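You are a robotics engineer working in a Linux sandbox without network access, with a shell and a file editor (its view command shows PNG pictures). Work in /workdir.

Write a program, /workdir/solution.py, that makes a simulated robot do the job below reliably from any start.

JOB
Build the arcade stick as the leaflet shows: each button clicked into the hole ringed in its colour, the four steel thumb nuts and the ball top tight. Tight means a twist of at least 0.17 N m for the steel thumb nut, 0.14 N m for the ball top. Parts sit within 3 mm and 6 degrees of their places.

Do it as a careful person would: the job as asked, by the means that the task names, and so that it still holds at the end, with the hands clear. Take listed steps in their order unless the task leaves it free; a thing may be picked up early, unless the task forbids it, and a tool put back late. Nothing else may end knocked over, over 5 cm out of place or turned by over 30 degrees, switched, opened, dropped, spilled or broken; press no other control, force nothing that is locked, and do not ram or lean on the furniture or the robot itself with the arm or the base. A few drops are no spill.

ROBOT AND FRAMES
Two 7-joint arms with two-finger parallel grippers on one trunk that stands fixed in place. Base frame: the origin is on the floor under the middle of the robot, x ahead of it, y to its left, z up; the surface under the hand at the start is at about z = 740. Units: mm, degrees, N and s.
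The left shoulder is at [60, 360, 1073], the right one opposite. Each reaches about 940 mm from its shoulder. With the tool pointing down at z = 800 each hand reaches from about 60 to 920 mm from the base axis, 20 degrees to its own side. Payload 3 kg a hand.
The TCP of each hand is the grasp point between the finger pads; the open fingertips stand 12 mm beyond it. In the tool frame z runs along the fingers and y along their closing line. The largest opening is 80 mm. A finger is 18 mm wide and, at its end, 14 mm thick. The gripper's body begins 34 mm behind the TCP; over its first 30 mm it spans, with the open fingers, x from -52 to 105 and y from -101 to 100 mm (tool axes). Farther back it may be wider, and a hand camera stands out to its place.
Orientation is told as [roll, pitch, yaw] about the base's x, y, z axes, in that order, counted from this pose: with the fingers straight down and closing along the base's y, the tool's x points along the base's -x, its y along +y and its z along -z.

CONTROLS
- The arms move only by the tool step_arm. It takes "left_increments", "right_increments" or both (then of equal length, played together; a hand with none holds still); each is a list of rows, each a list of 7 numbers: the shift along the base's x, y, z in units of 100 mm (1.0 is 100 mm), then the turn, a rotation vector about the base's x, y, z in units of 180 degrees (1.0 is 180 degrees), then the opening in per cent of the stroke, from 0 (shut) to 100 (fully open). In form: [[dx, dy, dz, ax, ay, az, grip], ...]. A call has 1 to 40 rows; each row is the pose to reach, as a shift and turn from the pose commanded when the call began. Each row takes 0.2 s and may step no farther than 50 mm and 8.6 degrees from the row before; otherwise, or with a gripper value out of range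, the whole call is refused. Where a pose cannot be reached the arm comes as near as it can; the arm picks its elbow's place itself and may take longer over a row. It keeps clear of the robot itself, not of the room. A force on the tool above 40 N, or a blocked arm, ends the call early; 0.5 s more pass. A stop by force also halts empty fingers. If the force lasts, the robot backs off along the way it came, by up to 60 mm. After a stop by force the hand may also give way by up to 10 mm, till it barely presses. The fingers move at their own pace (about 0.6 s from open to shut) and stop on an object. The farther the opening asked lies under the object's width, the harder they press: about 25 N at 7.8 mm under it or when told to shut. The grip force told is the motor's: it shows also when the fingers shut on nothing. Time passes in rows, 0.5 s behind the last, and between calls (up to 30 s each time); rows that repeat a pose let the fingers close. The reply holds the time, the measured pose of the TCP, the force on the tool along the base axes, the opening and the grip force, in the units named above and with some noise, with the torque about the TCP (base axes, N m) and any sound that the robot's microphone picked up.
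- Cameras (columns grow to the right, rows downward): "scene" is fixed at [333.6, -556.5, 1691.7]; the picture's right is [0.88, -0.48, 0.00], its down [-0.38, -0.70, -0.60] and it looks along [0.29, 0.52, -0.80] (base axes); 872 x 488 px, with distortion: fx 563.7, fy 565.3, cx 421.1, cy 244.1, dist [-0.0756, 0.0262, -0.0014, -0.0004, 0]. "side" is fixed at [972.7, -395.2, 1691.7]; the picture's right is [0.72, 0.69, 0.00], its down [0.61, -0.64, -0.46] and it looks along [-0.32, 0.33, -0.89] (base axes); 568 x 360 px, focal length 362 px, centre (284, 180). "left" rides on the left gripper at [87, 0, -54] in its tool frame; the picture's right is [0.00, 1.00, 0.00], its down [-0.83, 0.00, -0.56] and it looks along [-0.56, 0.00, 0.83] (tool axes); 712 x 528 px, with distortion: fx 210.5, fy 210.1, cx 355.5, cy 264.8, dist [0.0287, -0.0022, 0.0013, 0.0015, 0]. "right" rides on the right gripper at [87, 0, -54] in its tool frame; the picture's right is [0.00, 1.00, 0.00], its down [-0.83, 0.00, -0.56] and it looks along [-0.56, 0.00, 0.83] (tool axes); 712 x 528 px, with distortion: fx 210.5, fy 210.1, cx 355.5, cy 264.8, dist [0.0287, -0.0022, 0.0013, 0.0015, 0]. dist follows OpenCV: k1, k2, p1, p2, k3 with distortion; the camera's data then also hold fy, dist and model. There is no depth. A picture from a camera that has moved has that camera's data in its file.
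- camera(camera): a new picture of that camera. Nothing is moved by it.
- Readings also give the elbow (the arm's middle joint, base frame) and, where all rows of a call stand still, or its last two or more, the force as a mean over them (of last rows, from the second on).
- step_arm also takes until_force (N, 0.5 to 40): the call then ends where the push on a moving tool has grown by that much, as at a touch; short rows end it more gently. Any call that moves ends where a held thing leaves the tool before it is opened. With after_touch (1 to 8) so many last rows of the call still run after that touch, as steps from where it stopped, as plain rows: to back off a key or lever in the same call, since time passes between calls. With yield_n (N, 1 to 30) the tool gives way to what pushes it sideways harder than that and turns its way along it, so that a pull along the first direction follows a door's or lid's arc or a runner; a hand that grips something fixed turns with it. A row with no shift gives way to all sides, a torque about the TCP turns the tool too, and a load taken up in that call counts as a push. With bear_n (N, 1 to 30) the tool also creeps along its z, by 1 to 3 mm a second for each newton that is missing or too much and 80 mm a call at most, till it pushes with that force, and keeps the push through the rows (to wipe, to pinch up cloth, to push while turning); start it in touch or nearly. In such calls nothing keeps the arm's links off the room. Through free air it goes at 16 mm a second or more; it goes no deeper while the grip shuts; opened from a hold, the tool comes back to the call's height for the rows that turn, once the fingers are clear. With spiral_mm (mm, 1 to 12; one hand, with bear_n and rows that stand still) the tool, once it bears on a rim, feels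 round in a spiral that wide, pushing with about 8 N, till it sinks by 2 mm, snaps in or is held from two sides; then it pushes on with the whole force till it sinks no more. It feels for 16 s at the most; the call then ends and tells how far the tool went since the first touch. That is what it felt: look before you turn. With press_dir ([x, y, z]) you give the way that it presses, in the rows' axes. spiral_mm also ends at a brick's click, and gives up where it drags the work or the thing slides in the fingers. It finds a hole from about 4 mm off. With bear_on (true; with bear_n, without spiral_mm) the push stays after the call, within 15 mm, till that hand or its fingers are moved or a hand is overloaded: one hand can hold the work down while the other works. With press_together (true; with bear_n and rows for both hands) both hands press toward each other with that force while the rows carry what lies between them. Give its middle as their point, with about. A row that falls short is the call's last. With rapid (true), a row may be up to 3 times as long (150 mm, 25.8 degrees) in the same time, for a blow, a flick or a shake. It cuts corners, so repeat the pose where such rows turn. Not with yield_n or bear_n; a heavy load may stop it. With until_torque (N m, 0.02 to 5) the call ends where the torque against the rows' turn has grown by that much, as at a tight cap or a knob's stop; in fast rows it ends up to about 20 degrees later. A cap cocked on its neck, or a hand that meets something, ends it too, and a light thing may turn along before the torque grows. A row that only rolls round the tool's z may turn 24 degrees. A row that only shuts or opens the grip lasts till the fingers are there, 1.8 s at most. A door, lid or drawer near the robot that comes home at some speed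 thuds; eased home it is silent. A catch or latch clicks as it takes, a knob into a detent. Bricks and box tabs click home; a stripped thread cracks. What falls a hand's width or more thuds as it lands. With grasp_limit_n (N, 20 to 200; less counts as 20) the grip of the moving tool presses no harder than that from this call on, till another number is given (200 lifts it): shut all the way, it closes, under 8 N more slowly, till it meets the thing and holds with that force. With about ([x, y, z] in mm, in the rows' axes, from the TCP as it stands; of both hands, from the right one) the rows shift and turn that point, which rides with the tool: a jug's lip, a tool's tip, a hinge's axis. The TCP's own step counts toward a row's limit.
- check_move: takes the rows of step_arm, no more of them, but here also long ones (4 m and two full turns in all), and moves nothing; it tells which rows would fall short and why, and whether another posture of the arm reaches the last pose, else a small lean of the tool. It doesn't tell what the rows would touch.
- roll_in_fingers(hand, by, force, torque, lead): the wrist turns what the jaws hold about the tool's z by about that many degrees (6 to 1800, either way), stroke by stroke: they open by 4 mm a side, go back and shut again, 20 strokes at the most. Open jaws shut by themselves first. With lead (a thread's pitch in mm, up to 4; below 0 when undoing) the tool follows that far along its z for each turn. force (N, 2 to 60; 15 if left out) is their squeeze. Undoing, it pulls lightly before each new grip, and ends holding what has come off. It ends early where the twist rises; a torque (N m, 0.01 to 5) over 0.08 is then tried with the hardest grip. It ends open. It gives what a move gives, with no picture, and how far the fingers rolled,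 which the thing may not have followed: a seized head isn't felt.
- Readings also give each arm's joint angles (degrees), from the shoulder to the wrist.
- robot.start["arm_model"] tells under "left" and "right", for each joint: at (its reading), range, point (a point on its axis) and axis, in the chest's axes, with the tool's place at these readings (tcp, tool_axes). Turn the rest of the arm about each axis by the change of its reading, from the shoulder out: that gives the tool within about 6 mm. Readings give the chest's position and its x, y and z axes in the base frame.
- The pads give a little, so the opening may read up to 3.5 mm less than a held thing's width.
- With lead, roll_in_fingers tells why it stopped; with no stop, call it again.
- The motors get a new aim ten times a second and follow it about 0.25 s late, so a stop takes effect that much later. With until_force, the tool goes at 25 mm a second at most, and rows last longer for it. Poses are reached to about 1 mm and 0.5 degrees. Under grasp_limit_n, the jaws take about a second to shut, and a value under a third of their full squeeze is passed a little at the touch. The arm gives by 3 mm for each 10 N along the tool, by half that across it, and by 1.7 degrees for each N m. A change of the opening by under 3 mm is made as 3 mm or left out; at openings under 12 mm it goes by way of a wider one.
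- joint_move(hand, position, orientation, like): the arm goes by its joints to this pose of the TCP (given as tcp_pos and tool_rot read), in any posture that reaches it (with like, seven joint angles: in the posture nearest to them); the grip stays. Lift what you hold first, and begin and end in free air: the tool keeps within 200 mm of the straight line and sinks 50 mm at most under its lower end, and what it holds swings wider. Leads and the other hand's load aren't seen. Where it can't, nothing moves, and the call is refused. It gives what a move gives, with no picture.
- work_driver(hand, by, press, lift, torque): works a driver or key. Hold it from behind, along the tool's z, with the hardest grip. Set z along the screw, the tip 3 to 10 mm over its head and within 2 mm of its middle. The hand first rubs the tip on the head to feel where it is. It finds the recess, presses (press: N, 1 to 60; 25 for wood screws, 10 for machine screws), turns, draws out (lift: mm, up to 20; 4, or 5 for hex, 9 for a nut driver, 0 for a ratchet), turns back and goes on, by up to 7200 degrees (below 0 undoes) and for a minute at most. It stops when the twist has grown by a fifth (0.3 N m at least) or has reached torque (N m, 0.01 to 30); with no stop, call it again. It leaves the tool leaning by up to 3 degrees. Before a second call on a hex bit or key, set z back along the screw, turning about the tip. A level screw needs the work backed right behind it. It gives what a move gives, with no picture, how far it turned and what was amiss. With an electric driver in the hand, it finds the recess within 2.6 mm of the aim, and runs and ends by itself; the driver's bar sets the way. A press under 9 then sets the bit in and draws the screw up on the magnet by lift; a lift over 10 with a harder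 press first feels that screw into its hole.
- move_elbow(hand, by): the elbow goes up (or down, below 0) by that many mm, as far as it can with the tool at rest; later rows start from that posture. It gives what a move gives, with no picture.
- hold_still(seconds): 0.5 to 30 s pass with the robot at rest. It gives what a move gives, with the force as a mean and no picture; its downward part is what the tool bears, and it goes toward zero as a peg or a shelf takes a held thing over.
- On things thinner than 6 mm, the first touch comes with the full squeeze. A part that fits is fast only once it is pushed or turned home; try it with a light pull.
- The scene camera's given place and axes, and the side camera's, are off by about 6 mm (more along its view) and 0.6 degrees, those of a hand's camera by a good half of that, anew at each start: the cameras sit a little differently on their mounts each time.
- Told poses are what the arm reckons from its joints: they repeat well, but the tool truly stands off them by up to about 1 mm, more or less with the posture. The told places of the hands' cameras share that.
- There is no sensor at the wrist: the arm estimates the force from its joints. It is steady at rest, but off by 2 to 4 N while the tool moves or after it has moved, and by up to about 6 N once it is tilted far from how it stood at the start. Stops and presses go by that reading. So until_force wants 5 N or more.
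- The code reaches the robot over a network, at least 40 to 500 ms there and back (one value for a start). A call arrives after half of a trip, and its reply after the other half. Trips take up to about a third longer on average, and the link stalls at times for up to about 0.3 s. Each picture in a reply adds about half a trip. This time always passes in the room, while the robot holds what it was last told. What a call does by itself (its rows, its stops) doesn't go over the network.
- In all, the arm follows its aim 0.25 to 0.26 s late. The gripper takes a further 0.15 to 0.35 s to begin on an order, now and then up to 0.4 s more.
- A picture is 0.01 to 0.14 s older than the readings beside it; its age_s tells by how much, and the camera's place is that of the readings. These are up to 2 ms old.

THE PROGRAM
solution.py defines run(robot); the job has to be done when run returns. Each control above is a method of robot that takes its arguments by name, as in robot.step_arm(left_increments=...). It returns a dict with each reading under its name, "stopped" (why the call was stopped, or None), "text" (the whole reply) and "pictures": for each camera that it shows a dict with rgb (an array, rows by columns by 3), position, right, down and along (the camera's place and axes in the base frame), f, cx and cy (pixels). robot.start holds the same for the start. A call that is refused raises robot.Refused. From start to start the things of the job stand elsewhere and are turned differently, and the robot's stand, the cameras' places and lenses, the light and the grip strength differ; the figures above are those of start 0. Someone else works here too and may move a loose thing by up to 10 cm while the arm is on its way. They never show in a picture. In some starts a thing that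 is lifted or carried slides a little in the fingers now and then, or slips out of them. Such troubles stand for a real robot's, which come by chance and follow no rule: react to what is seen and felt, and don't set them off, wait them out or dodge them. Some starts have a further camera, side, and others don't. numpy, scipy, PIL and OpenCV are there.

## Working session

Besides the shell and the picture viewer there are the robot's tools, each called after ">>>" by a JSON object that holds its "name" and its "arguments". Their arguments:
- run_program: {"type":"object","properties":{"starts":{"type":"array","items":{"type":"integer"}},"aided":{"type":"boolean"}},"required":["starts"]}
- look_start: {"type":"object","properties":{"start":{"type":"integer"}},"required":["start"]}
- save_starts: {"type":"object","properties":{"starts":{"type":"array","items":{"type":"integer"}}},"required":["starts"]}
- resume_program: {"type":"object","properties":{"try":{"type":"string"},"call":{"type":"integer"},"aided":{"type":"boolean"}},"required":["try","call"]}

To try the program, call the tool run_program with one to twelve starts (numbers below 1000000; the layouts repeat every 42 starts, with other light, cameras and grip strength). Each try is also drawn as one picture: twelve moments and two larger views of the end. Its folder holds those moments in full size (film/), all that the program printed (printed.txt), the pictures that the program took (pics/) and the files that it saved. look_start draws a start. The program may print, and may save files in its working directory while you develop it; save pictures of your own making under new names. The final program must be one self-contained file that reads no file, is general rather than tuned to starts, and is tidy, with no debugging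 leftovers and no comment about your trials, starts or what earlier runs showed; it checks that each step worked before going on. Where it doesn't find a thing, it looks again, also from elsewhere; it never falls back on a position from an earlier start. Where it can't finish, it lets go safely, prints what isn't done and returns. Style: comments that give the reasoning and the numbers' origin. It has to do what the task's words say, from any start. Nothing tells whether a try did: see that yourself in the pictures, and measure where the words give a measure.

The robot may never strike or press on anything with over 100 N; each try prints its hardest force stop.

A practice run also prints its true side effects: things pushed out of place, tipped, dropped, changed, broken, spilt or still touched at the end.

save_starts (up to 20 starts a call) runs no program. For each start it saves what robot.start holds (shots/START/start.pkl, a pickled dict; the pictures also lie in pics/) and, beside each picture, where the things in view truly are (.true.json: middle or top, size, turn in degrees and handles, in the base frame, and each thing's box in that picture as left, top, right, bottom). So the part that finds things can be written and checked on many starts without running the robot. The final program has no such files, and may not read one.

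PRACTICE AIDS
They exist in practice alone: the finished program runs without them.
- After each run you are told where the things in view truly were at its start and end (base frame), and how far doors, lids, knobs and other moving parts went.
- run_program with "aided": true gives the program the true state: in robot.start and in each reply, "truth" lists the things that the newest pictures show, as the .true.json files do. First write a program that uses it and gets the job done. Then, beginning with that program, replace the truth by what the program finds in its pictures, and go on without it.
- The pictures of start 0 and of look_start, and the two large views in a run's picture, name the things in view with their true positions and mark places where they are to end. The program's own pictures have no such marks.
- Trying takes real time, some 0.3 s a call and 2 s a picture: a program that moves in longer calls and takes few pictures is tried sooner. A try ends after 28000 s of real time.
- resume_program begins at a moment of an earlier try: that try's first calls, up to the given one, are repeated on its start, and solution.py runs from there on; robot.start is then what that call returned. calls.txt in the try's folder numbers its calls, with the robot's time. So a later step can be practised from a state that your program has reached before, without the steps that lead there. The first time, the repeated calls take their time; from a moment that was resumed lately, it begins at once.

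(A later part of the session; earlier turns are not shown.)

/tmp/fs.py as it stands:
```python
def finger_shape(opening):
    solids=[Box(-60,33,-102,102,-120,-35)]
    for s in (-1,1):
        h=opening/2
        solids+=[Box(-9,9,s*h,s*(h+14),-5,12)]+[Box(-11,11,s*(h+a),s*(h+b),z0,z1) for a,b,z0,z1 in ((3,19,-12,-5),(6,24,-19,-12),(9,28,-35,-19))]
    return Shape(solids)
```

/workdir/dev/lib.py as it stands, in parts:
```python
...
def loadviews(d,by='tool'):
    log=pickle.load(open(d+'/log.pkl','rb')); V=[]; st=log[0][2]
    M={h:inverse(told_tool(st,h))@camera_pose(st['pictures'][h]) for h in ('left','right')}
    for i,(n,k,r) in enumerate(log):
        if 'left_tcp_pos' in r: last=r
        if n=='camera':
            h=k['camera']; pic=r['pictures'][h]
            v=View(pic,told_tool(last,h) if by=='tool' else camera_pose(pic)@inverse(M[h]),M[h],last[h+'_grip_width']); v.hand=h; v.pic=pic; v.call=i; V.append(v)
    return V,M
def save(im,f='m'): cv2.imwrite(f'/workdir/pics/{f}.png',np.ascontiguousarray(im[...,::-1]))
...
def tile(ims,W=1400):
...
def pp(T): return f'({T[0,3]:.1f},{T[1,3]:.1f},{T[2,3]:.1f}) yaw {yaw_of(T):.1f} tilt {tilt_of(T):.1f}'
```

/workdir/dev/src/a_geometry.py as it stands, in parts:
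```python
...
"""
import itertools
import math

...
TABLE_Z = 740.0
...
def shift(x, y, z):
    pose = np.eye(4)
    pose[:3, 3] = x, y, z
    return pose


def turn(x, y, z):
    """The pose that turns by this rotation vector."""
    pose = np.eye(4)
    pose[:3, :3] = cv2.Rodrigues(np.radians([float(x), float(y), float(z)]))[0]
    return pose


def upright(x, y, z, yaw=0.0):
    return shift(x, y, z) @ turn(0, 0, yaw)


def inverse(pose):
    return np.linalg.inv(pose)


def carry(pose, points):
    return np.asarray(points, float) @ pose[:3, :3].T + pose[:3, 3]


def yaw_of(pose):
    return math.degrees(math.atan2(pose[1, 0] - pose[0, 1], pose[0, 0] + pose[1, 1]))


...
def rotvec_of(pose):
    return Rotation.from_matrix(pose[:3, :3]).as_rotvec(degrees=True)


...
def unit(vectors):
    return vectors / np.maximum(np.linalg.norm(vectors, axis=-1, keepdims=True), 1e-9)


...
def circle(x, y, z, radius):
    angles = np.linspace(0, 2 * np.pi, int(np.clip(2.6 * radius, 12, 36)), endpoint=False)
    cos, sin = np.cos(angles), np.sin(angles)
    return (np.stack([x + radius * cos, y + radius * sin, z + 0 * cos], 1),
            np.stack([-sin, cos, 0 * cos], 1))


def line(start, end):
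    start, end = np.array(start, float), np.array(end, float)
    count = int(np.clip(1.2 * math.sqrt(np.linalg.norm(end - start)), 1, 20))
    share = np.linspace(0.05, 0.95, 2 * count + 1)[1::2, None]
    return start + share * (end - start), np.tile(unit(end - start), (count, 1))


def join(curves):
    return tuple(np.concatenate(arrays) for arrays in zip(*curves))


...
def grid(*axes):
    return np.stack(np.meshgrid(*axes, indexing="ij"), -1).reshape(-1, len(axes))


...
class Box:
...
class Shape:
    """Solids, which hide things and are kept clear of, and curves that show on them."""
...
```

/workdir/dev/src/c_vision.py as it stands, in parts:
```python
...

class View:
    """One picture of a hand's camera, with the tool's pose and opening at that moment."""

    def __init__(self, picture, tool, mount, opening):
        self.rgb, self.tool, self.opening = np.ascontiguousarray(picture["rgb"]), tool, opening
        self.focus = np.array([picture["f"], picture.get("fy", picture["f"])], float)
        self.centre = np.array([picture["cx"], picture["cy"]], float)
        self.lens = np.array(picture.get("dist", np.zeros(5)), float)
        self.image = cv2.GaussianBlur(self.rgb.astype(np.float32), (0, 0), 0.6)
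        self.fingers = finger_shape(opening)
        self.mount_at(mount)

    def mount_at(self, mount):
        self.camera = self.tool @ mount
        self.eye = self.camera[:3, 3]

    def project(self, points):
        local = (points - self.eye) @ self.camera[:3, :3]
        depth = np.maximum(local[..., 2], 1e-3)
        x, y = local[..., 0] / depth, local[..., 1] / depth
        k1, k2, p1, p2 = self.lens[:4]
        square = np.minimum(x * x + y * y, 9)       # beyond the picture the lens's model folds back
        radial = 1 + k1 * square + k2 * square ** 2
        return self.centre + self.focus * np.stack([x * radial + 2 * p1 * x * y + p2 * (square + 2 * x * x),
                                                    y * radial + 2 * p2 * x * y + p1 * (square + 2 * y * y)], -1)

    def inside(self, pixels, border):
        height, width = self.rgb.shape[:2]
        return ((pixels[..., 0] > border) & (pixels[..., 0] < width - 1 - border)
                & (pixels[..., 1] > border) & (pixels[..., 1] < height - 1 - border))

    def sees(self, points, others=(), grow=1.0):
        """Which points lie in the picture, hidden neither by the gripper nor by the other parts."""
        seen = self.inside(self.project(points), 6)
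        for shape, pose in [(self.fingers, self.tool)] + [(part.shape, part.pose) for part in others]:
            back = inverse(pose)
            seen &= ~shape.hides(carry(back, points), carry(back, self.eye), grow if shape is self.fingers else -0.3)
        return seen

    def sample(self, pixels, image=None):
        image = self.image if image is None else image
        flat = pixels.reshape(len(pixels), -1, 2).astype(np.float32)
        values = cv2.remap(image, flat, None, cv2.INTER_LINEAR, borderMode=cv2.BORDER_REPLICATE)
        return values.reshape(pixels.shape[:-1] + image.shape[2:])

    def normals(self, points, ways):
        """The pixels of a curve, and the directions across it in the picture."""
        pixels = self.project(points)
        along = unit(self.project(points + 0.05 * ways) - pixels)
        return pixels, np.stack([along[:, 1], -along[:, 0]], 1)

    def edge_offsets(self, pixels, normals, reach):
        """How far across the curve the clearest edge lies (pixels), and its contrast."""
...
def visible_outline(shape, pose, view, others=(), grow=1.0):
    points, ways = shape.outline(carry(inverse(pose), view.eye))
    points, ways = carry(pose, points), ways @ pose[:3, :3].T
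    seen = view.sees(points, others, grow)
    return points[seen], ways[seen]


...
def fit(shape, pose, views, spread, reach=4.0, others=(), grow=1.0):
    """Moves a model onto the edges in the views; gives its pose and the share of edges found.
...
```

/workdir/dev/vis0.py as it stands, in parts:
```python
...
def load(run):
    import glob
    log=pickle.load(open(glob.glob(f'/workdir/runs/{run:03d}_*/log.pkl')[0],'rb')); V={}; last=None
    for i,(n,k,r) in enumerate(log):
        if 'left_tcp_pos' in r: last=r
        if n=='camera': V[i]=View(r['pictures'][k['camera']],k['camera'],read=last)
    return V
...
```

```bash
cd /workdir/dev && python3 - <<'E'
s=open('src/c_vision.py').read()
s=s.replace('''class View:
    """One picture of a hand's camera, with the tool's pose and opening at that moment."""

    def __init__(self, picture, tool, mount, opening):
''','''TABLE, RED, YELLOW, BLUE, DARK, PALE, WOOD, UNSEEN = range(8)


def tints(image):
    """Logarithms of red over green, of blue over green, and of green: shade changes only the last."""
    logs = np.log(image + 4)
    return logs[..., 0] - logs[..., 1], logs[..., 2] - logs[..., 1], logs[..., 1]


class View:
    """One picture of a hand's camera, with the tool's pose and opening at that moment."""

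    def __init__(self, picture, tool, mount, opening, table_tint=None):
''')
s=s.replace('''        self.mount_at(mount)

''','''        self.mount_at(mount)
        self.table_tint = self.commonest_tint() if table_tint is None else table_tint

''')
s=s.replace('''    def inside(self, pixels, border):''','''    def rays(self, pixels):
        matrix = np.array([[self.focus[0], 0, self.centre[0]], [0, self.focus[1], self.centre[1]], [0, 0, 1]])
        flat = cv2.undistortPoints(np.asarray(pixels, float).reshape(-1, 1, 2), matrix, self.lens)[:, 0]
        return unit(np.hstack([flat, np.ones((len(flat), 1))])) @ self.camera[:3, :3].T

    def commonest_tint(self):
        """The tint that most of the table top straight under the camera has."""
        points = grid(np.arange(0, 200, 5.0), np.arange(-150, 150, 5.0), [TABLE_Z]) + [*self.eye[:2], 0]
        red, blue, _ = tints(self.sample(self.project(points[self.sees(points)])))
        samples = np.stack([red, blue], 1)
        alike = np.abs(samples[:, None] - samples).max(2) < 0.02
        return np.median(samples[alike[alike.sum(1).argmax()]], axis=0)

    @functools.cached_property
    def colours(self):
        """Each pixel's kind of colour, judged against the table, which cancels light and cast."""
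        red, blue, green = tints(cv2.GaussianBlur(self.image, (0, 0), 0.6))
        red, blue = red - self.table_tint[0], blue - self.table_tint[1]
        height, width = red.shape
        pixels = grid(np.arange(1.5, height, 4), np.arange(1.5, width, 4))[:, ::-1]
        covered = ~self.sees(self.eye + 1000 * self.rays(pixels), grow=1.5)
        covered = cv2.resize(covered.reshape(len(np.arange(1.5, height, 4)), -1).astype(np.uint8), (width, height))
        plain = (np.abs(red) < 0.03) & (np.abs(blue) < 0.03) & (covered == 0)
        light = green - np.percentile(green[plain] if plain.sum() > 2000 else green, 65)
        return np.select([covered > 0, red > 0.45, blue < -0.6, (blue - red > 0.65) & (light > -1.6), light < -0.75,
                          blue > 0.04, (red > 0.08) & (blue < -0.1)],
                         [UNSEEN, RED, YELLOW, BLUE, DARK, PALE, WOOD], TABLE).astype(np.uint8)

    def colours_at(self, points):
        pixels = self.project(points).reshape(len(points), -1, 2).astype(np.float32)
        return cv2.remap(self.colours, pixels, None, cv2.INTER_NEAREST, borderValue=UNSEEN).reshape(points.shape[:-1])

    def inside(self, pixels, border):''')
open('src/c_vision.py','w').write(s)
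s=open('src/a_geometry.py').read()
s=s.replace('import itertools\n','import functools\nimport itertools\n')
open('src/a_geometry.py','w').write(s)
s=open('lib.py').read()
s=s.replace("st=log[0][2]\n","st=log[0][2]; tint={}\n").replace("last[h+'_grip_width']); v.hand","last[h+'_grip_width'],tint.get(h)); tint[h]=v.table_tint; v.hand")
s+='''PAL=np.array([(200,190,150),(255,0,0),(255,255,0),(0,60,255),(0,0,0),(255,255,255),(160,90,20),(120,0,120)],np.uint8)
'''
open('lib.py','w').write(s)
E
cat > /tmp/c.py <<'E'
import sys; sys.path.insert(0,'/workdir/dev')
from lib import *
ims=[]
for s,k in ((4,2),(9,12),(10,5),(12,2)):
    V,M=loadviews(f'/workdir/runs/025_start{s}')
    v=V[k]; t=time.time(); c=v.colours; print(time.time()-t,v.table_tint)
    ims+=[v.rgb[::-1,::-1][70:],PAL[c][::-1,::-1][70:]]
save(tile(ims,1430))
E
python3 /tmp/c.py
```

```text
0.03309035301208496 [ 0.   -0.08]
0.03190755844116211 [-0.01 -0.07]
0.03069925308227539 [ 0.03 -0.07]
0.030278444290161133 [ 0.06 -0.15]
```

View /workdir/pics/m.png

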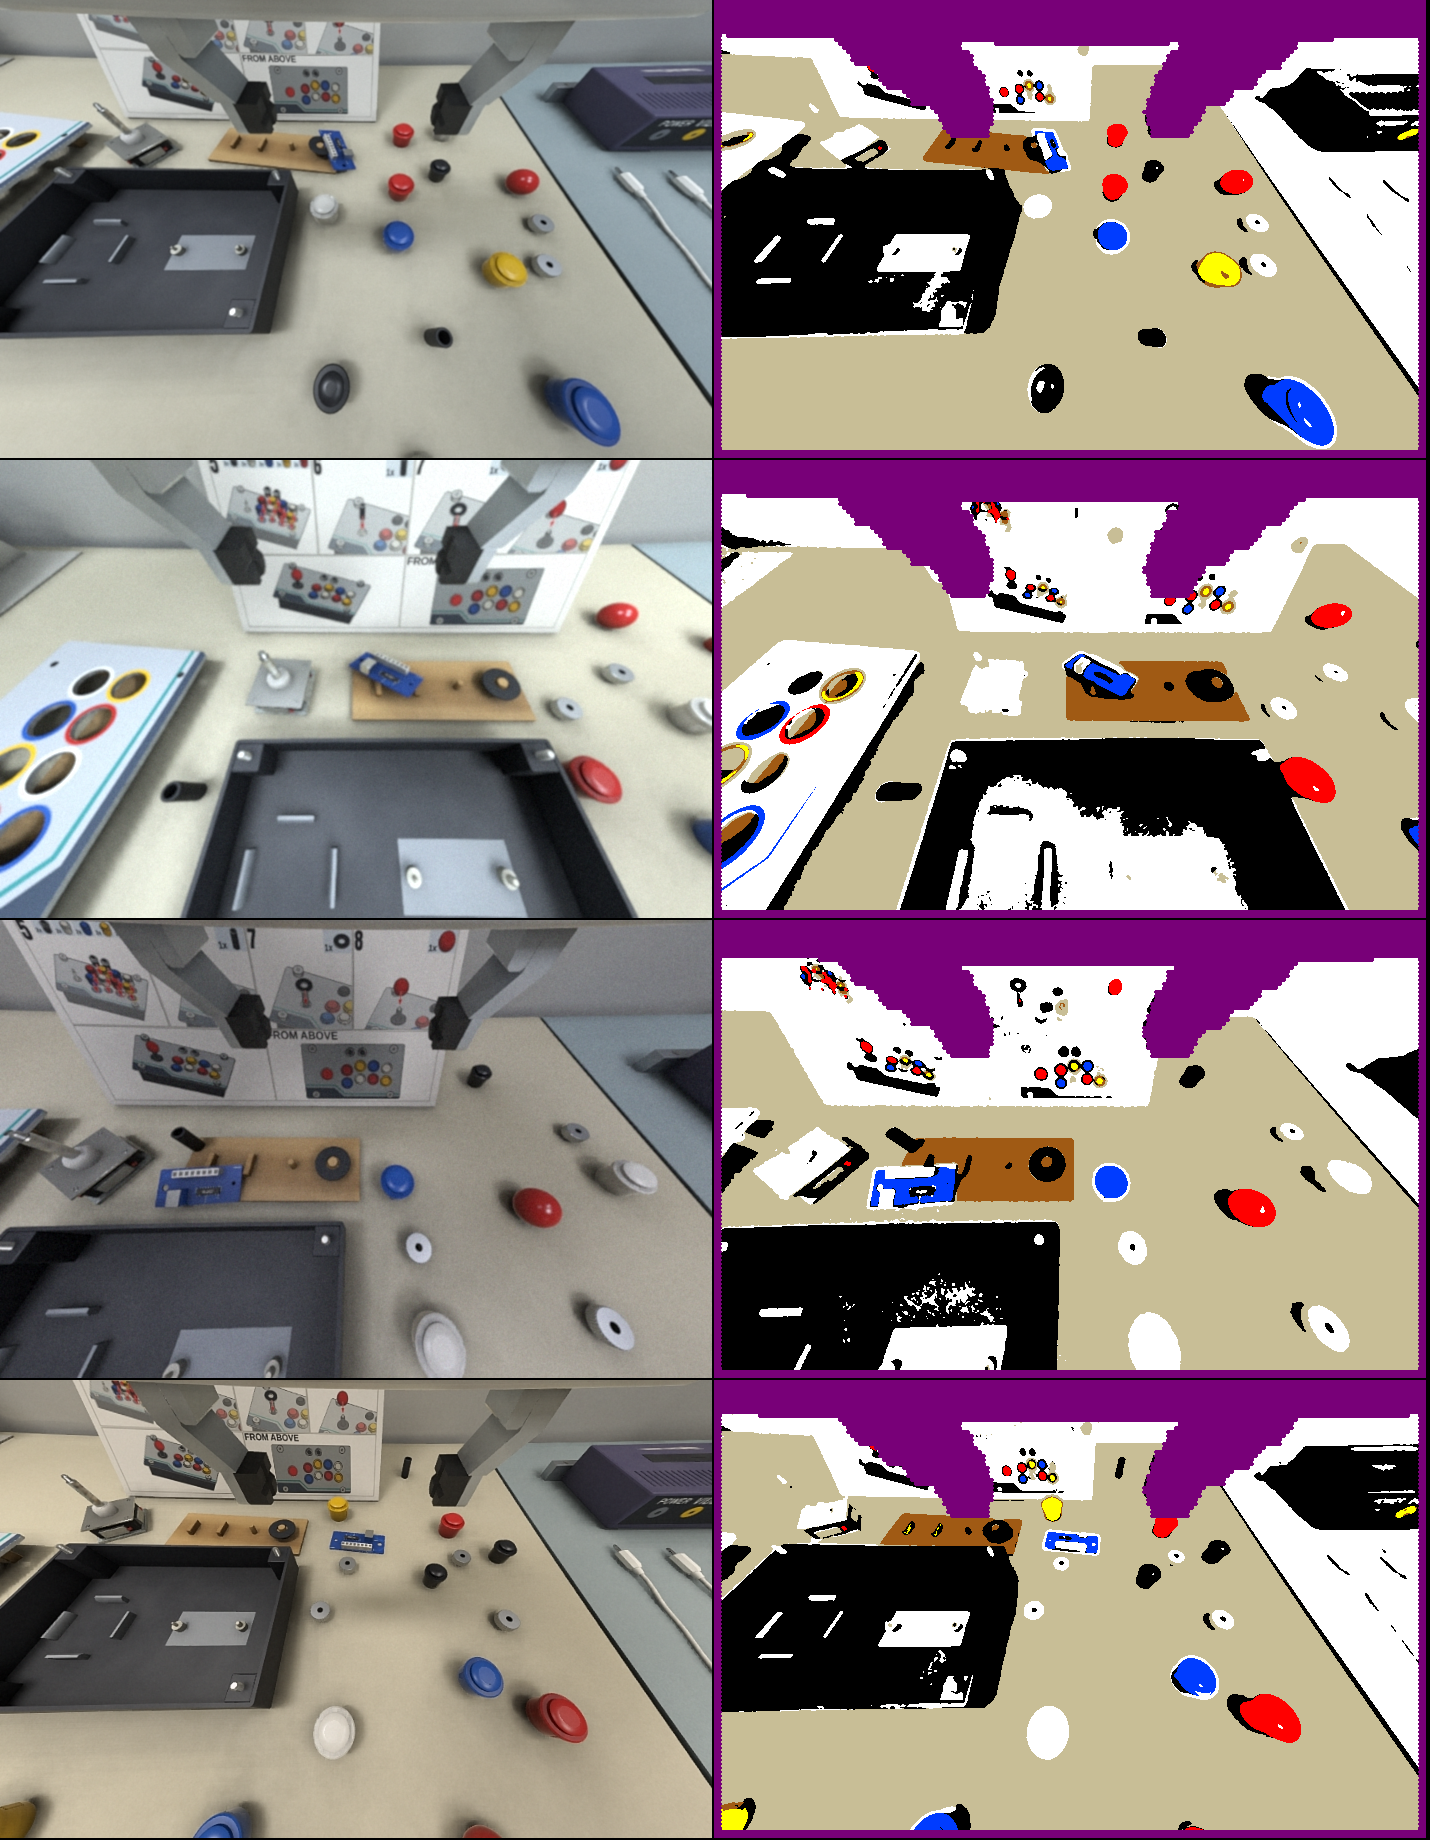

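```bash
cd /workdir/dev && python3 - <<'E'
s=open('src/c_vision.py').read()
s=s.replace('''        return np.select([covered > 0, red > 0.45, blue < -0.6, (blue - red > 0.65) & (light > -1.6), light < -0.75,
                          blue > 0.04, (red > 0.08) & (blue < -0.1)],''','''        black = (light < -1.3) | ((light < -0.55) & (blue > 0.04))      # shadows keep the table's tint
        return np.select([covered > 0, red > 0.45, blue < -0.6, blue - red > 0.65, black,
                          blue > 0.04, (red > 0.08) & (blue < -0.1)],''')
open('src/c_vision.py','w').write(s)
E
cat > src/d_find.py <<'E'


# ---------------------------------------------------------------- finding things

CELL = 2.0
MAP_X, MAP_Y = np.arange(200, 1080, CELL), np.arange(-660, 660, CELL)


class Plan:
    """What the views show of level slices over the table, cell by cell."""

    def __init__(self, views):
        self.views, self.slices = views, {}

    def slice(self, height):
        """The colour that each view sees at each cell; beyond 62 degrees from plumb it sees too poorly."""
        if height not in self.slices:
            layers = np.full((len(self.views), len(MAP_X), len(MAP_Y)), UNSEEN, np.uint8)
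            cells = grid(MAP_X, MAP_Y, [TABLE_Z + height])
            for layer, view in zip(layers, self.views):
                near = np.linalg.norm(cells[:, :2] - view.eye[:2], axis=1) < 1.9 * (view.eye[2] - TABLE_Z - height)
                layer.ravel()[near] = view.colours_at(cells[near])
            self.slices[height] = layers
        return self.slices[height]

    def share(self, colours, heights):
        """Per cell, the share of sightings with one of these colours; a body fills all its heights."""
        shares = []
        for height in heights:
            layers = self.slice(height)
            shares.append(np.isin(layers, colours).sum(0) / np.maximum((layers != UNSEEN).sum(0), 1))
        return np.min(shares, axis=0).astype(np.float32)


def spots(share, length, width, count):
    """The places and yaws at which a rectangle (or, with no width, a disc) matches the map best."""
    rim = float(np.clip(0.25 * length, 6, 14))
    half = int((math.hypot(length, width or 0) / 2 + 1.5 * rim) / CELL)
    x, y = np.meshgrid(*[np.arange(-half, half + 1) * CELL] * 2, indexing="ij")
    best, best_yaw = np.full(share.shape, -1, np.float32), np.zeros(share.shape, np.float32)
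    for yaw in np.arange(0, 180, min(15.0, 900 / length)) if width else [0.0]:
        cos, sin = math.cos(math.radians(yaw)), math.sin(math.radians(yaw))
        beyond = (np.maximum(np.abs(x * cos + y * sin) - length / 2, np.abs(y * cos - x * sin) - width / 2)
                  if width else np.hypot(x, y) - length / 2)
        inner, outer = beyond < 0, (beyond > CELL) & (beyond < rim)
        match = cv2.filter2D(share, -1, inner / inner.sum() - outer / outer.sum())
        best_yaw[match > best] = yaw
        best = np.maximum(best, match)
    found = []
    while len(found) < count and best.max() > 0.15:
        i, j = np.unravel_index(best.argmax(), best.shape)
        found.append((MAP_X[i], MAP_Y[j], float(best_yaw[i, j])))
        cv2.circle(best, (int(j), int(i)), int(0.6 * max(width or length, 22) / CELL), -1.0, -1)
    return found
E
python3 - <<'E'
s=open('/workdir/dev/src/c_vision.py').read()
s=s.replace('''        pixels = self.project(points).reshape(len(points), -1, 2).astype(np.float32)
        return cv2.remap(self.colours, pixels, None, cv2.INTER_NEAREST, borderValue=UNSEEN).reshape(points.shape[:-1])
''','''        height, width = self.colours.shape
        pixels = np.clip(self.project(points) + 0.5, 0, [width - 1, height - 1]).astype(int)
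        return self.colours[pixels[..., 1], pixels[..., 0]]         # the picture's border is UNSEEN
''')
open('/workdir/dev/src/c_vision.py','w').write(s)
E
cat > /tmp/c.py <<'E'
import sys; sys.path.insert(0,'/workdir/dev')
from lib import *
out={}
for s in (4,5,7,9,10,12,13,41):
    V,M=loadviews(f'/workdir/runs/025_start{s}')
    t=time.time(); P=Plan([V[1]]); sh=np.maximum(P.share([DARK],(4,44)),0.5*P.share([DARK,PALE],(4,44)))
    c=spots(sh,250,160,1)[0]; t1=time.time()-t
    P=Plan(V[:6]); c2=spots(np.maximum(P.share([DARK],(4,44)),0.5*P.share([DARK,PALE],(4,44))),250,160,1)[0]
    print(s,c,c2,round(t1,2))
    T=upright(*c2[:2],740,c2[2]-180); res=[]
    t=time.time(); T,q=fit(SHAPES['case'],T,V[6:10],[10,10,5,1,1,5],12); print('  ',pp(T),q,time.time()-t)
    for v in V[1:3]+V[5:12]+V[12:13]:
        U,q=fit(SHAPES['case'],T,[v],[10,10,10,3,3,5],8); D=inverse(T)@U; print('     ',v.hand[0],U[:3,3]-T[:3,3],rotvec_of(U@inverse(T)),round(q,2)) if s in (4,) else 0
    out[s]=T
pickle.dump(out,open('/tmp/case.pkl','wb'))
E
python3 /tmp/c.py
```

```text
4 (np.float64(590.0), np.float64(102.0), 90.0) (np.float64(594.0), np.float64(100.0), 90.0) 0.42
   (595.4,100.9,735.8) yaw -90.0 tilt 0.2 0.5654450261780105 0.03639531135559082
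      r [ 4.36  3.42 -2.85] [ 0.14  0.15 -1.15] 0.67
      r [-0.    0.98  1.47] [ 0.5   0.05 -0.02] 0.88
      r [0.73 0.78 3.02] [ 0.38 -0.09 -0.09] 1.0
      r [ 0.25 -0.14  0.6 ] [ 0.5  -0.04  0.02] 0.98
      r [-0.38  0.83  0.75] [0.34 0.62 0.02] 0.94
      r [-1.91 -0.09 -0.87] [-0.8   0.88 -0.22] 0.77
      r [-1.05 -1.98 -0.42] [-0.22 -0.25 -0.13] 0.93
      l [-0.47  0.08  5.62] [-0.09  0.21 -0.02] 0.87
      l [-1.46  0.9   5.55] [0.09 0.35 0.11] 0.96
      l [-1.1   0.74  5.78] [0.06 0.15 0.19] 0.98
5 (np.float64(594.0), np.float64(-2.0), 90.0) (np.float64(644.0), np.float64(-4.0), 90.0) 0.48
   (645.3,-0.0,738.5) yaw -89.8 tilt 0.5 0.5258899676375405 0.04016852378845215
7 (np.float64(590.0), np.float64(-94.0), 90.0) (np.float64(594.0), np.float64(-100.0), 90.0) 0.46
   (595.1,-100.4,734.8) yaw -90.0 tilt 0.5 0.5319926873857403 0.034378767013549805
9 (np.float64(592.0), np.float64(102.0), 90.0) (np.float64(594.0), np.float64(102.0), 90.0) 0.46
   (594.5,101.2,740.7) yaw -89.9 tilt 0.4 0.45342706502636204 0.0362706184387207
10 (np.float64(594.0), np.float64(4.0), 90.0) (np.float64(598.0), np.float64(4.0), 90.0) 0.51
   (596.7,-0.2,741.8) yaw -90.2 tilt 1.4 0.3408723747980614 0.043508052825927734
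12 (np.float64(590.0), np.float64(104.0), 90.0) (np.float64(600.0), np.float64(104.0), 90.0) 0.53
   (597.4,99.8,742.9) yaw -90.1 tilt 0.7 0.3649122807017544 0.041878461837768555
13 (np.float64(592.0), np.float64(52.0), 90.0) (np.float64(592.0), np.float64(50.0), 90.0) 0.57
   (593.9,48.7,738.1) yaw -89.8 tilt 0.9 0.4645799011532125 0.04167366027832031
41 (np.float64(586.0), np.float64(-4.0), 90.0) (np.float64(588.0), np.float64(-4.0), 90.0) 0.54
   (590.5,-0.5,736.2) yaw -89.9 tilt 0.8 0.2958199356913183 0.04318809509277344
```

```bash
cd /workdir/dev && cat > /tmp/c.py <<'E'
import sys; sys.path.insert(0,'/workdir/dev')
from lib import *
from scipy.optimize import least_squares
C=pickle.load(open('/tmp/case.pkl','rb')); out={}
def D(x): return shift(*x[:3])@turn(*x[3:6])
for by in ('tool','cam'):
  for s in C:
    V,M=loadviews(f'/workdir/runs/025_start{s}',by)
    for h,ids in (('right',(2,5,6,7,8,9)),('left',(11,12,14,15,16,17))):
        vs=[V[i] for i in ids]; x=np.zeros(9); T0=upright(*C[s][:2,3],740,yaw_of(C[s]))
        # panel for left as the case is far
        for it in range(3):
            T=shift(x[6],x[7],0)@T0@turn(0,0,x[8]); obs=[]
            for v in vs:
                v.mount_at(M[h]@D(x)); U,q=fit(SHAPES['case'],T,[v],[10,10,10,3,3,5],10 if it==0 else 4);U,q=fit(SHAPES['case'],U,[v],[10,10,10,3,3,5],4)
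                P,_=visible_outline(SHAPES['case'],U,v)
                if q>0.85 and len(P)>80: obs.append((v,inverse(v.camera)@U,carry(inverse(U),P)))
            def res(x):
                T=shift(x[6],x[7],0)@T0@turn(0,0,x[8]); r=[]
                for v,CU,P in obs:
                    E=inverse(T)@v.tool@M[h]@D(x)@CU
                    r+=list((carry(E,P.mean(0))-P.mean(0))/0.4)+list(rotvec_of(E)/0.12)
                return np.r_[r,x[:6]/[10,10,10,2,2,2]]
            r=least_squares(res,x); x=r.x
        e=r.fun[:-6].reshape(-1,6)
        if h=='right' or by=='tool': print(by,s,h,len(obs),x[:6],'rms',np.sqrt((e**2).mean(0))*[.4,.4,.4,.12,.12,.12])
        out[by,s,h]=M[h]@D(x)
pickle.dump(out,open('/tmp/mount.pkl','wb'))
E
python3 /tmp/c.py
```

```text
tool 4 right 4 [-0.8   1.02 -3.59 -0.3  -0.06 -0.44] rms [0.25 0.18 0.08 0.24 0.08 0.06]
tool 4 left 5 [-1.39 -0.33  1.97 -0.08 -0.08  0.02] rms [0.34 0.28 0.21 0.09 0.08 0.08]
tool 5 right 6 [ 1.12  1.   -2.71  0.11  0.05 -0.31] rms [0.31 0.34 0.16 0.07 0.09 0.11]
tool 5 left 0 [0. 0. 0. 0. 0. 0.] rms [nan nan nan nan nan nan]
tool 7 right 6 [-0.99  1.58 -3.69 -0.27 -0.26 -0.19] rms [0.22 0.2  0.16 0.21 0.1  0.1 ]
tool 7 left 1 [-0.   -0.05  0.07 -0.22  0.29  0.2 ] rms [0. 0. 0. 0. 0. 0.]
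tool 9 right 4 [ 1.98  0.08  3.46 -0.2  -0.32 -0.11] rms [0.32 0.21 0.23 0.11 0.07 0.07]
tool 9 left 3 [-2.07 -1.14  5.25 -0.1   0.23  0.25] rms [0.07 0.04 0.76 0.19 0.09 0.09]
tool 10 right 5 [-1.9  -0.41 -0.7   0.22 -0.31 -0.05] rms [0.1  0.11 0.1  0.12 0.07 0.05]
tool 10 left 3 [ 1.91  1.13 -1.83  0.33  0.13 -0.02] rms [0.01 0.04 0.04 0.01 0.05 0.05]
tool 12 right 4 [-0.34 -2.48 -3.84 -0.02 -0.46 -0.27] rms [0.34 0.16 0.26 0.14 0.12 0.16]
tool 12 left 5 [ 0.71 -1.39 -3.37 -0.29 -0.22  0.32] rms [0.25 0.19 0.52 0.18 0.19 0.11]
tool 13 right 5 [ 0.66  3.17  1.76  0.18 -0.03  0.24] rms [0.09 0.1  0.17 0.15 0.12 0.04]
tool 13 left 5 [-1.03 -1.23 -1.48 -0.3  -0.23  0.1 ] rms [0.29 0.24 0.19 0.06 0.06 0.06]
tool 41 right 3 [ 2.41  4.7   2.49 -0.29 -0.06  0.18] rms [0.15 0.09 0.19 0.37 0.11 0.11]
tool 41 left 4 [-0.71 -2.68 -1.16 -0.35  0.6   0.19] rms [0.18 0.29 0.42 0.14 0.12 0.11]
cam 4 right 4 [-0.59  1.46 -3.23 -0.25 -0.2  -0.17] rms [0.21 0.23 0.05 0.21 0.08 0.1 ]
cam 5 right 6 [ 1.1   0.67 -2.58  0.08  0.1  -0.31] rms [0.07 0.13 0.18 0.09 0.12 0.04]
cam 7 right 6 [-0.96  1.21 -3.82 -0.24 -0.19 -0.26] rms [0.2  0.18 0.13 0.21 0.11 0.06]
cam 9 right 4 [ 1.67  0.51  3.23 -0.14 -0.25 -0.28] rms [0.17 0.08 0.05 0.12 0.07 0.08]
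cam 10 right 5 [-2.07 -0.15 -0.82  0.19 -0.37 -0.08] rms [0.13 0.13 0.18 0.19 0.15 0.02]
cam 12 right 4 [-0.25 -3.   -4.54  0.01 -0.56 -0.07] rms [0.34 0.14 0.21 0.13 0.1  0.09]
cam 13 right 5 [ 1.03  3.12  1.86  0.24 -0.05  0.33] rms [0.13 0.11 0.31 0.16 0.16 0.05]
cam 41 right 3 [ 2.13  3.93  2.05 -0.29 -0.15  0.41] rms [0.08 0.05 0.24 0.38 0.13 0.01]/tmp/c.py:26: RuntimeWarning: Mean of empty slice.
  if h=='right' or by=='tool': print(by,s,h,len(obs),x[:6],'rms',np.sqrt((e**2).mean(0))*[.4,.4,.4,.12,.12,.12])
numpy/_core/_methods.py:136: RuntimeWarning: invalid value encountered in divide
  ret = um.true_divide(
```

```bash
cd /workdir/dev && cat > /tmp/c.py <<'E'
import sys; sys.path.insert(0,'/workdir/dev')
from lib import *
MM=pickle.load(open('/tmp/mount.pkl','rb'))
# average the pad, rectified onto the front plane x=9 (tool y,z), over starts
rows=[]
for k in (0,1,2):
    acc=[]
    for s in (4,5,7,9,10,12,13):
        V,M=loadviews(f'/workdir/runs/025_start{s}','cam'); v=V[k]; v.tool=np.eye(4); v.mount_at(MM['cam',s,'right'])
        y,z=np.meshgrid(np.arange(-14,36,0.1),np.arange(-45,18,0.1))
        for sg in (-1,1):
            P=np.stack([0*y+9,sg*(y+v.opening/2),z],-1); im=v.sample(v.project(P)); acc.append(im/np.median(im[450:520,170:200])*45)
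    im=np.clip(np.median(acc,0),0,255); im=(255*(im/255)**0.6).astype(np.uint8)
    for Y in range(-10,36,5): im[::6,int((Y+14)*10)]=(255,0,0) if Y==0 else (0,255,255)
    for Z in range(-40,18,5): im[int((Z+45)*10),::6]=(255,0,0) if Z==0 else (0,255,255)
    rows.append(im)
save(np.hstack(rows))
E
python3 /tmp/c.py
```

```text
(no output)
```

View /workdir/pics/m.png

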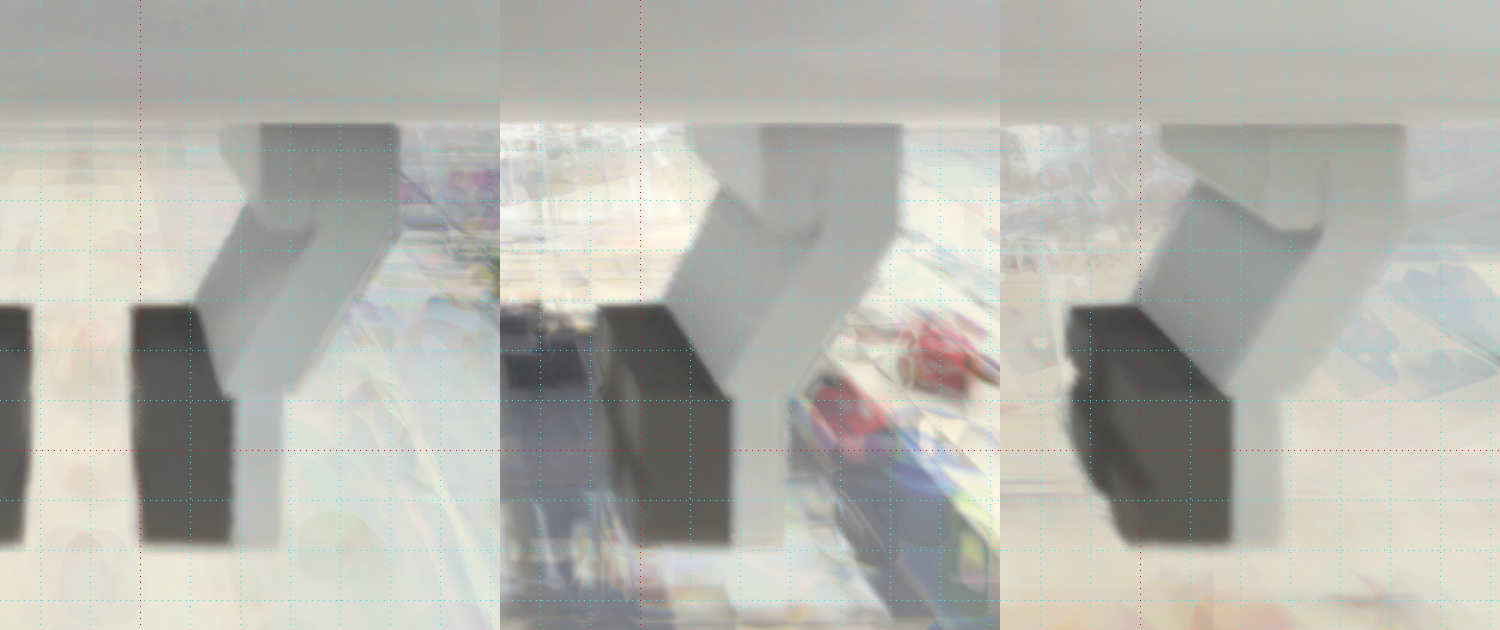

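```bash
cd /workdir/dev && cat > /tmp/c.py <<'E'
import sys; sys.path.insert(0,'/workdir/dev')
from lib import *
MM=pickle.load(open('/tmp/mount.pkl','rb'))
def pads(op):
    h=op/2; L={}
    for s in (-1,1):
        for n,a,b in (('tip',(9,h+1.5,9.6),(9,h+8,9.6)),('front',(9,h+9.2,-4),(9,h+9.2,8.5)),('top',(-7.5,h+8.7,-5.3),(7.5,h+8.7,-5.3)),('far',(-9,h+1.5,-5.3),(-9,h+7.5,-5.3)),('out',(9,h+14.2,-4),(9,h+14.2,8.5)),('out2',(9,h+26,-31),(9,h+26,-23))):
            L[n,s]=line(np.array(a)*[1,s,1],np.array(b)*[1,s,1])
    return L
D={}
for s in (4,5,7,9,10,12,13):
    V,M=loadviews(f'/workdir/runs/025_start{s}','cam')
    for v in V[:10]:
        v.tool=np.eye(4); v.mount_at(MM['cam',s,'right'])
        for (n,sg),(P,W) in pads(v.opening).items():
            px,nr=v.normals(P,W); off,c=v.edge_offsets(px,nr,2.5)
            ax=np.array([0,0,1.]) if n in ('tip','far') else np.array([0,sg,0.])
            per=((v.project(P+0.1*ax)-px)*nr).sum(1)/0.1
            for i in range(len(P)):
                if c[i]>12: D.setdefault((n,round(v.opening/11),),[]).append((s,off[i]/per[i],i))
for k in sorted(D):
    a=np.array(D[k]); print(k,len(a),np.median(a[:,1]).round(2),'by start',np.array([np.median(a[a[:,0]==s,1]) if (a[:,0]==s).any() else np.nan for s in (4,5,7,9,10,12,13)]),'along',np.array([np.median(a[a[:,2]==i,1]) for i in range(int(a[:,2].max())+1)]))
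E
python3 /tmp/c.py 2>/dev/null
```

```text
('far', 1) 27 0.14 by start [-0.14  0.51 -0.01 -0.63  0.33  0.24  0.22] along [0.17 0.14]
('far', 4) 131 0.21 by start [-0.23  0.37  0.26 -0.7   0.25  0.31  0.16] along [0.24 0.15]
('far', 7) 112 0.17 by start [-0.18  0.44  0.04 -0.7   0.29  0.28  0.27] along [0.18 0.17]
('front', 1) 56 0.16 by start [0.05 0.27 0.17 0.3  0.02 0.37 0.16] along [0.1  0.08 0.2  0.25]
('front', 4) 280 0.03 by start [-0.31  0.37  0.3   0.14 -0.02  0.44  0.2 ] along [ 0.06  0.05 -0.03  0.03]
('front', 7) 224 0.08 by start [-0.45  0.42  0.37  0.11 -0.08  0.52  0.2 ] along [ 0.12  0.12  0.06 -0.01]
('out', 1) 55 0.03 by start [-0.19  0.21 -0.16  0.09 -0.13  0.31  0.46] along [ 0.05  0.08 -0.14  0.01]
('out', 4) 263 0.11 by start [-0.29 -0.04  0.2   0.05 -0.05  0.44  0.49] along [0.08 0.13 0.18 0.05]
('out', 7) 182 0.04 by start [-0.51  0.23  0.39 -0.03 -0.22  0.54 -0.22] along [ 0.11  0.06 -0.04  0.02]
('out2', 1) 36 -0.2 by start [-0.33 -0.34 -0.12 -0.19 -0.22  0.15 -0.6 ] along [-0.21 -0.21  0.15]
('out2', 4) 190 0.13 by start [-0.31  0.67  0.29  0.18 -0.02  0.62 -0.16] along [0.12 0.14 0.16]
('out2', 7) 90 0.29 by start [-0.09  0.33  0.26  0.46  0.07  0.56  0.09] along [0.29 0.31 0.2 ]
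('tip', 1) 42 -0.03 by start [-0.7   0.31 -0.07 -0.74  0.06  0.48 -0.12] along [-0.12  0.    0.01]
('tip', 4) 196 0.03 by start [-0.86  0.44  0.1  -0.83  0.02  0.36  0.03] along [-0.05  0.    0.15]
('tip', 7) 159 -0.03 by start [-0.76  0.28 -0.13 -0.65  0.09  0.41 -0.26] along [-0.   -0.09 -0.02]
('top', 1) 53 -0.43 by start [-0.63 -0.63 -0.49 -0.12 -0.71 -0.43  0.07] along [-0.46 -0.34 -0.48 -0.43]
('top', 4) 280 -0.25 by start [-0.49 -0.51 -0.29  0.21 -0.63 -0.21 -0.41] along [-0.27 -0.22 -0.23 -0.3 ]
('top', 7) 224 -0.14 by start [-0.34 -0.45 -0.06  0.7  -0.56 -0.13 -0.21] along [-0.17 -0.12 -0.13 -0.14]
```

```bash
cd /workdir/dev && python3 - <<'E'
s=open('src/b_models.py').read()
s+='''

# ---------------------------------------------------------------- the gripper, in the tool's frame

TIP = 12.0      # the fingertips stand this far beyond the TCP


def finger_boxes(opening):
    """Each finger is 14 thick at its pad and flares to 26 on its way up to the body."""
    half = opening / 2
    return [Box(-9, 9, side * (half + inner), side * (half + outer), z0, z1) for side in (-1, 1)
            for inner, outer, z0, z1 in ((0, 14.3, -5.2, TIP), (6, 19, -11, -5.2), (10, 23, -17, -11), (12, 26.3, -36, -17))]


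def finger_shape(opening):
    """What hides things from the hand's camera, which sees a pad end 9.6 beyond the TCP."""
    boxes = finger_boxes(opening)
    for box in boxes:
        box.high[2] = min(box.high[2], 9.6)
    return Shape(boxes + [Box(-60, 33, -102, 102, -120, -37)])


def pad_shape(view):
    """The dark pads' clearest edges: toward the finger, at the tip and at the far upper corner."""
    edges = [((9, 1.5, 9.6), (9, 8, 9.6)), ((9, 9.3, -4), (9, 9.3, 8.5)),
             ((-7.5, 8.3, -5.15), (7.5, 8.3, -5.15)), ((-9, 1.5, -5.15), (-9, 7.5, -5.15))]
    ends = np.array(edges) + [0, view.opening / 2, 0]
    return Shape([], [line(*pair * [1, side, 1]) for pair in ends for side in (-1, 1)])
'''
open('src/b_models.py','w').write(s)
s=open('src/c_vision.py').read()
s=s.replace('''    def project(self, points):''','''    def from_tool(self):
        """The same picture with the tool's frame for a world, to fit what rides in the hand."""
        other = copy.copy(self)
        other.tool = np.eye(4)
        other.mount_at(inverse(self.tool) @ self.camera)
        return other

    def project(self, points):''')
open('src/c_vision.py','w').write(s)
s=open('src/a_geometry.py').read()
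s=s.replace('import functools\n','import copy\nimport functools\n')
open('src/a_geometry.py','w').write(s)
E
cat > /tmp/c.py <<'E'
import sys; sys.path.insert(0,'/workdir/dev')
from lib import *
MM=pickle.load(open('/tmp/mount.pkl','rb')); C=pickle.load(open('/tmp/case.pkl','rb'))
for s in (4,5,7,9,10,12,13,41):
    V,M=loadviews(f'/workdir/runs/025_start{s}','cam')
    G=MM['cam',s,'right']; out=[]
    for mode in ('read','cmd'):
        for v in V[:10]:
            if mode=='cmd': v.opening=min((12,46,79),key=lambda a:abs(a-v.opening))
        m=M['right'].copy(); m[:3,:3]=G[:3,:3]
        for it in range(2):
            for v in V[:10]: v.mount_at(m)
            T,q=fit(pad_shape,np.eye(4),[v.from_tool() for v in V[:6]],[6,6,6,0,0,1],10 if it==0 else 3,grow=-9)
            m=inverse(T)@m
        E=G@inverse(m); out.append(f'{E[:3,3]} {rotvec_of(E)} {q:.2f}')
        T,q=fit(pad_shape,np.eye(4),[V[0].from_tool()],[6,6,6,0,0,0],2,grow=-9);T2,q=fit(pad_shape,np.eye(4),[V[3].from_tool()],[6,6,6,0,0,0],2,grow=-9); out.append(f'{T[:3,3]}{T2[:3,3]}')
    print(s,*out)
E
python3 /tmp/c.py
```

```text
4 [-0.76  0.26 -0.11] [-0.    0.    0.09] 0.96 [-0.4   0.01  0.43][ 0.04 -0.   -0.06] [-0.93  0.26  0.01] [-0.   0.   0.1] 0.96 [-0.67 -0.04  0.62][ 0.03 -0.01 -0.06]
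5 [ 0.48  0.4  -0.05] [-0.    0.    0.05] 0.99 [-0.31 -0.02  0.26][-0.02  0.01 -0.02] [ 0.65  0.4  -0.16] [-0.    0.    0.05] 0.99 [-0.13 -0.03  0.12][-0.03  0.01 -0.01]
7 [ 0.4   0.26 -0.41] [-0.    0.   -0.14] 0.98 [-0.51  0.01  0.42][ 0.02 -0.   -0.04] [ 0.4   0.26 -0.41] [-0.    0.   -0.14] 0.98 [-0.51  0.01  0.42][ 0.02 -0.   -0.04]
9 [ 0.24 -0.16 -1.01] [-0.    0.   -0.14] 0.99 [ 0.17 -0.    0.01][-0.02  0.05 -0.01] [ 0.01 -0.15 -0.86] [-0.   -0.   -0.14] 0.98 [-0.46 -0.05  0.43][ 0.05  0.01 -0.08]
10 [-0.19 -0.06  0.14] [0.   0.   0.19] 0.98 [-0.43  0.09  0.41][-0.01 -0.01 -0.02] [-0.42 -0.06  0.29] [0.  0.  0.2] 0.97 [-0.59  0.09  0.53][ 0.02 -0.01 -0.04]
12 [ 0.92 -0.   -0.35] [-0.   -0.    0.34] 1.00 [ 0.29 -0.05 -0.12][-0.07  0.02 -0.02] [ 1.03 -0.01 -0.41] [-0.   -0.    0.33] 1.00 [-0.21 -0.03  0.2 ][ 0.02  0.03 -0.06]
13 [ 0.2   0.62 -0.24] [-0.    0.    0.29] 0.99 [-0.42 -0.07  0.43][-0.    0.02 -0.05] [ 0.42  0.61 -0.41] [-0.    0.    0.27] 0.97 [-0.08 -0.05  0.25][-0.02  0.03 -0.03]
41 [ 1.03 -0.8  -0.5 ] [-0.    0.    0.53] 0.90 [-0.35 -0.13  0.27][ 0.01  0.04 -0.01] [ 0.94 -0.79 -0.43] [-0.    0.    0.54] 0.88 [-0.99 -0.16  0.87][ 0.01  0.03 -0.01]
```

```bash
cd /workdir/dev && cat > /tmp/c.py <<'E'
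import sys; sys.path.insert(0,'/workdir/dev')
from lib import *
from scipy.optimize import least_squares
MM=pickle.load(open('/tmp/mount.pkl','rb'))
S=[(s,h) for s in (4,5,7,9,10,12,13,41) for h in ('right','left')]
def model(g,op):
    tip,yf,yt,zt,sl=g
    edges=[((9,1.5,tip),(9,8,tip)),((9,yf,-4),(9,yf,8.5)),((-7.5,yt+sl,zt),(7.5,yt-sl,zt)),((-9,1.5,zt),(-9,7.5,zt))]
    ends=np.array(edges)+[0,op/2,0]
    return join([line(*pair*[1,side,1]) for pair in ends for side in (-1,1)])
g0=np.array([9.6,9.3,8.3,-5.15,0]); obs=[]; M0={}; bias={}
for s,h in S:
    V,M=loadviews(f'/workdir/runs/025_start{s}','cam'); vs=[v for v in V if v.hand==h][:5]
    m=M[h].copy(); m[:3,:3]=MM['cam',s,h][:3,:3]
    for it in range(2):
        for v in vs: v.mount_at(m)
        T,q=fit(pad_shape,np.eye(4),[v.from_tool() for v in vs],[6,6,6,0,0,1],10 if it==0 else 3,grow=-9); m=inverse(T)@m
    M0[s,h]=m; bias[s,h]=np.mean([v.opening-min((12,46,79),key=lambda a:abs(a-v.opening)) for v in vs])
    for v in vs:
        v.tool=np.eye(4); v.mount_at(m); op=min((12,46,79),key=lambda a:abs(a-v.opening)); P,W=model(g0,op); px,n=v.normals(P,W); off,c=v.edge_offsets(px,n,2)
        v.image=v.rgb=None; obs.append((S.index((s,h)),v,op,px+off[:,None]*n,n,c>12))
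def res(x):
    g=np.r_[x[0],9.3,x[2:4],x[4]]; r=[]
    for k,v,op,m,n,ok in obs:
        y=x[5+5*k:10+5*k]; P,_=model(g,op+y[4]); r.append((((v.project(carry(shift(*y[:3])@turn(0,0,y[3]),P))-m)*n).sum(1))[ok])
    return np.concatenate(r+[x[:5]*0+ (x[:5]-g0)*0.01])
r=least_squares(res,np.r_[g0,np.zeros(5*len(S))],loss='soft_l1',f_scale=0.2); print(r.x[:5],np.median(abs(r.fun)))
for k,(s,h) in enumerate(S):
    y=r.x[5+5*k:10+5*k]; m=inverse(shift(*y[:3])@turn(0,0,y[3]))@M0[s,h]; E=MM['cam',s,h]@inverse(m)
    print(s,h,y,'readbias %.2f'%bias[s,h],'vs multi',E[:3,3])
E
python3 /tmp/c.py
```

```text
[ -2.64   9.3    8.44 -17.29  -0.01] 0.16776714343038596
4 right [ 0.24 -0.01 12.04  0.01 -0.55] readbias -0.20 vs multi [-0.53  0.25 11.95]
4 left [ 0.5  -0.01 11.89  0.02 -0.57] readbias 0.00 vs multi [ 0.59 -0.24 11.83]
5 right [ 0.12 -0.   12.14  0.01  0.  ] readbias 0.20 vs multi [ 0.58  0.4  12.09]
5 left [ 0.47  0.03 11.92  0.06 -0.54] readbias 0.00 vs multi [ 2.39  0.23 10.84]
7 right [ 0.25 -0.   12.05 -0.01 -0.36] readbias 0.00 vs multi [ 0.65  0.27 11.64]
7 left [ 0.4   0.02 11.96  0.05  0.03] readbias 0.50 vs multi [2.83 2.16 9.02]
9 right [ 0.46 -0.01 11.91 -0.01 -0.83] readbias -0.28 vs multi [ 0.71 -0.17 10.91]
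9 left [ 0.28 -0.01 12.03  0.02 -0.  ] readbias 0.28 vs multi [ 0.62  0.27 11.71]
10 right [ 0.29 -0.01 12.03 -0.05 -0.68] readbias -0.28 vs multi [ 0.1  -0.06 12.16]
10 left [ 0.34  0.   11.98 -0.01 -0.42] readbias 0.00 vs multi [-0.01  0.01 11.46]
12 right [ 0.62 -0.   11.82  0.03 -0.62] readbias 0.06 vs multi [ 1.55 -0.01 11.47]
12 left [ 0.54  0.02 11.85  0.03 -0.76] readbias -0.16 vs multi [ 0.49  0.18 11.45]
13 right [ 0.26 -0.   12.05  0.01 -0.05] readbias 0.30 vs multi [ 0.45  0.61 11.82]
13 left [ 0.37 -0.01 11.97 -0.01 -0.97] readbias -0.52 vs multi [ 0.76  0.42 11.11]
41 right [ 0.17  0.01 12.12  0.06 -0.41] readbias -0.18 vs multi [ 1.2  -0.78 11.61]
41 left [ 0.42  0.02 11.95  0.   -0.73] readbias -0.22 vs multi [ 0.96 -0.24 10.8 ]
```

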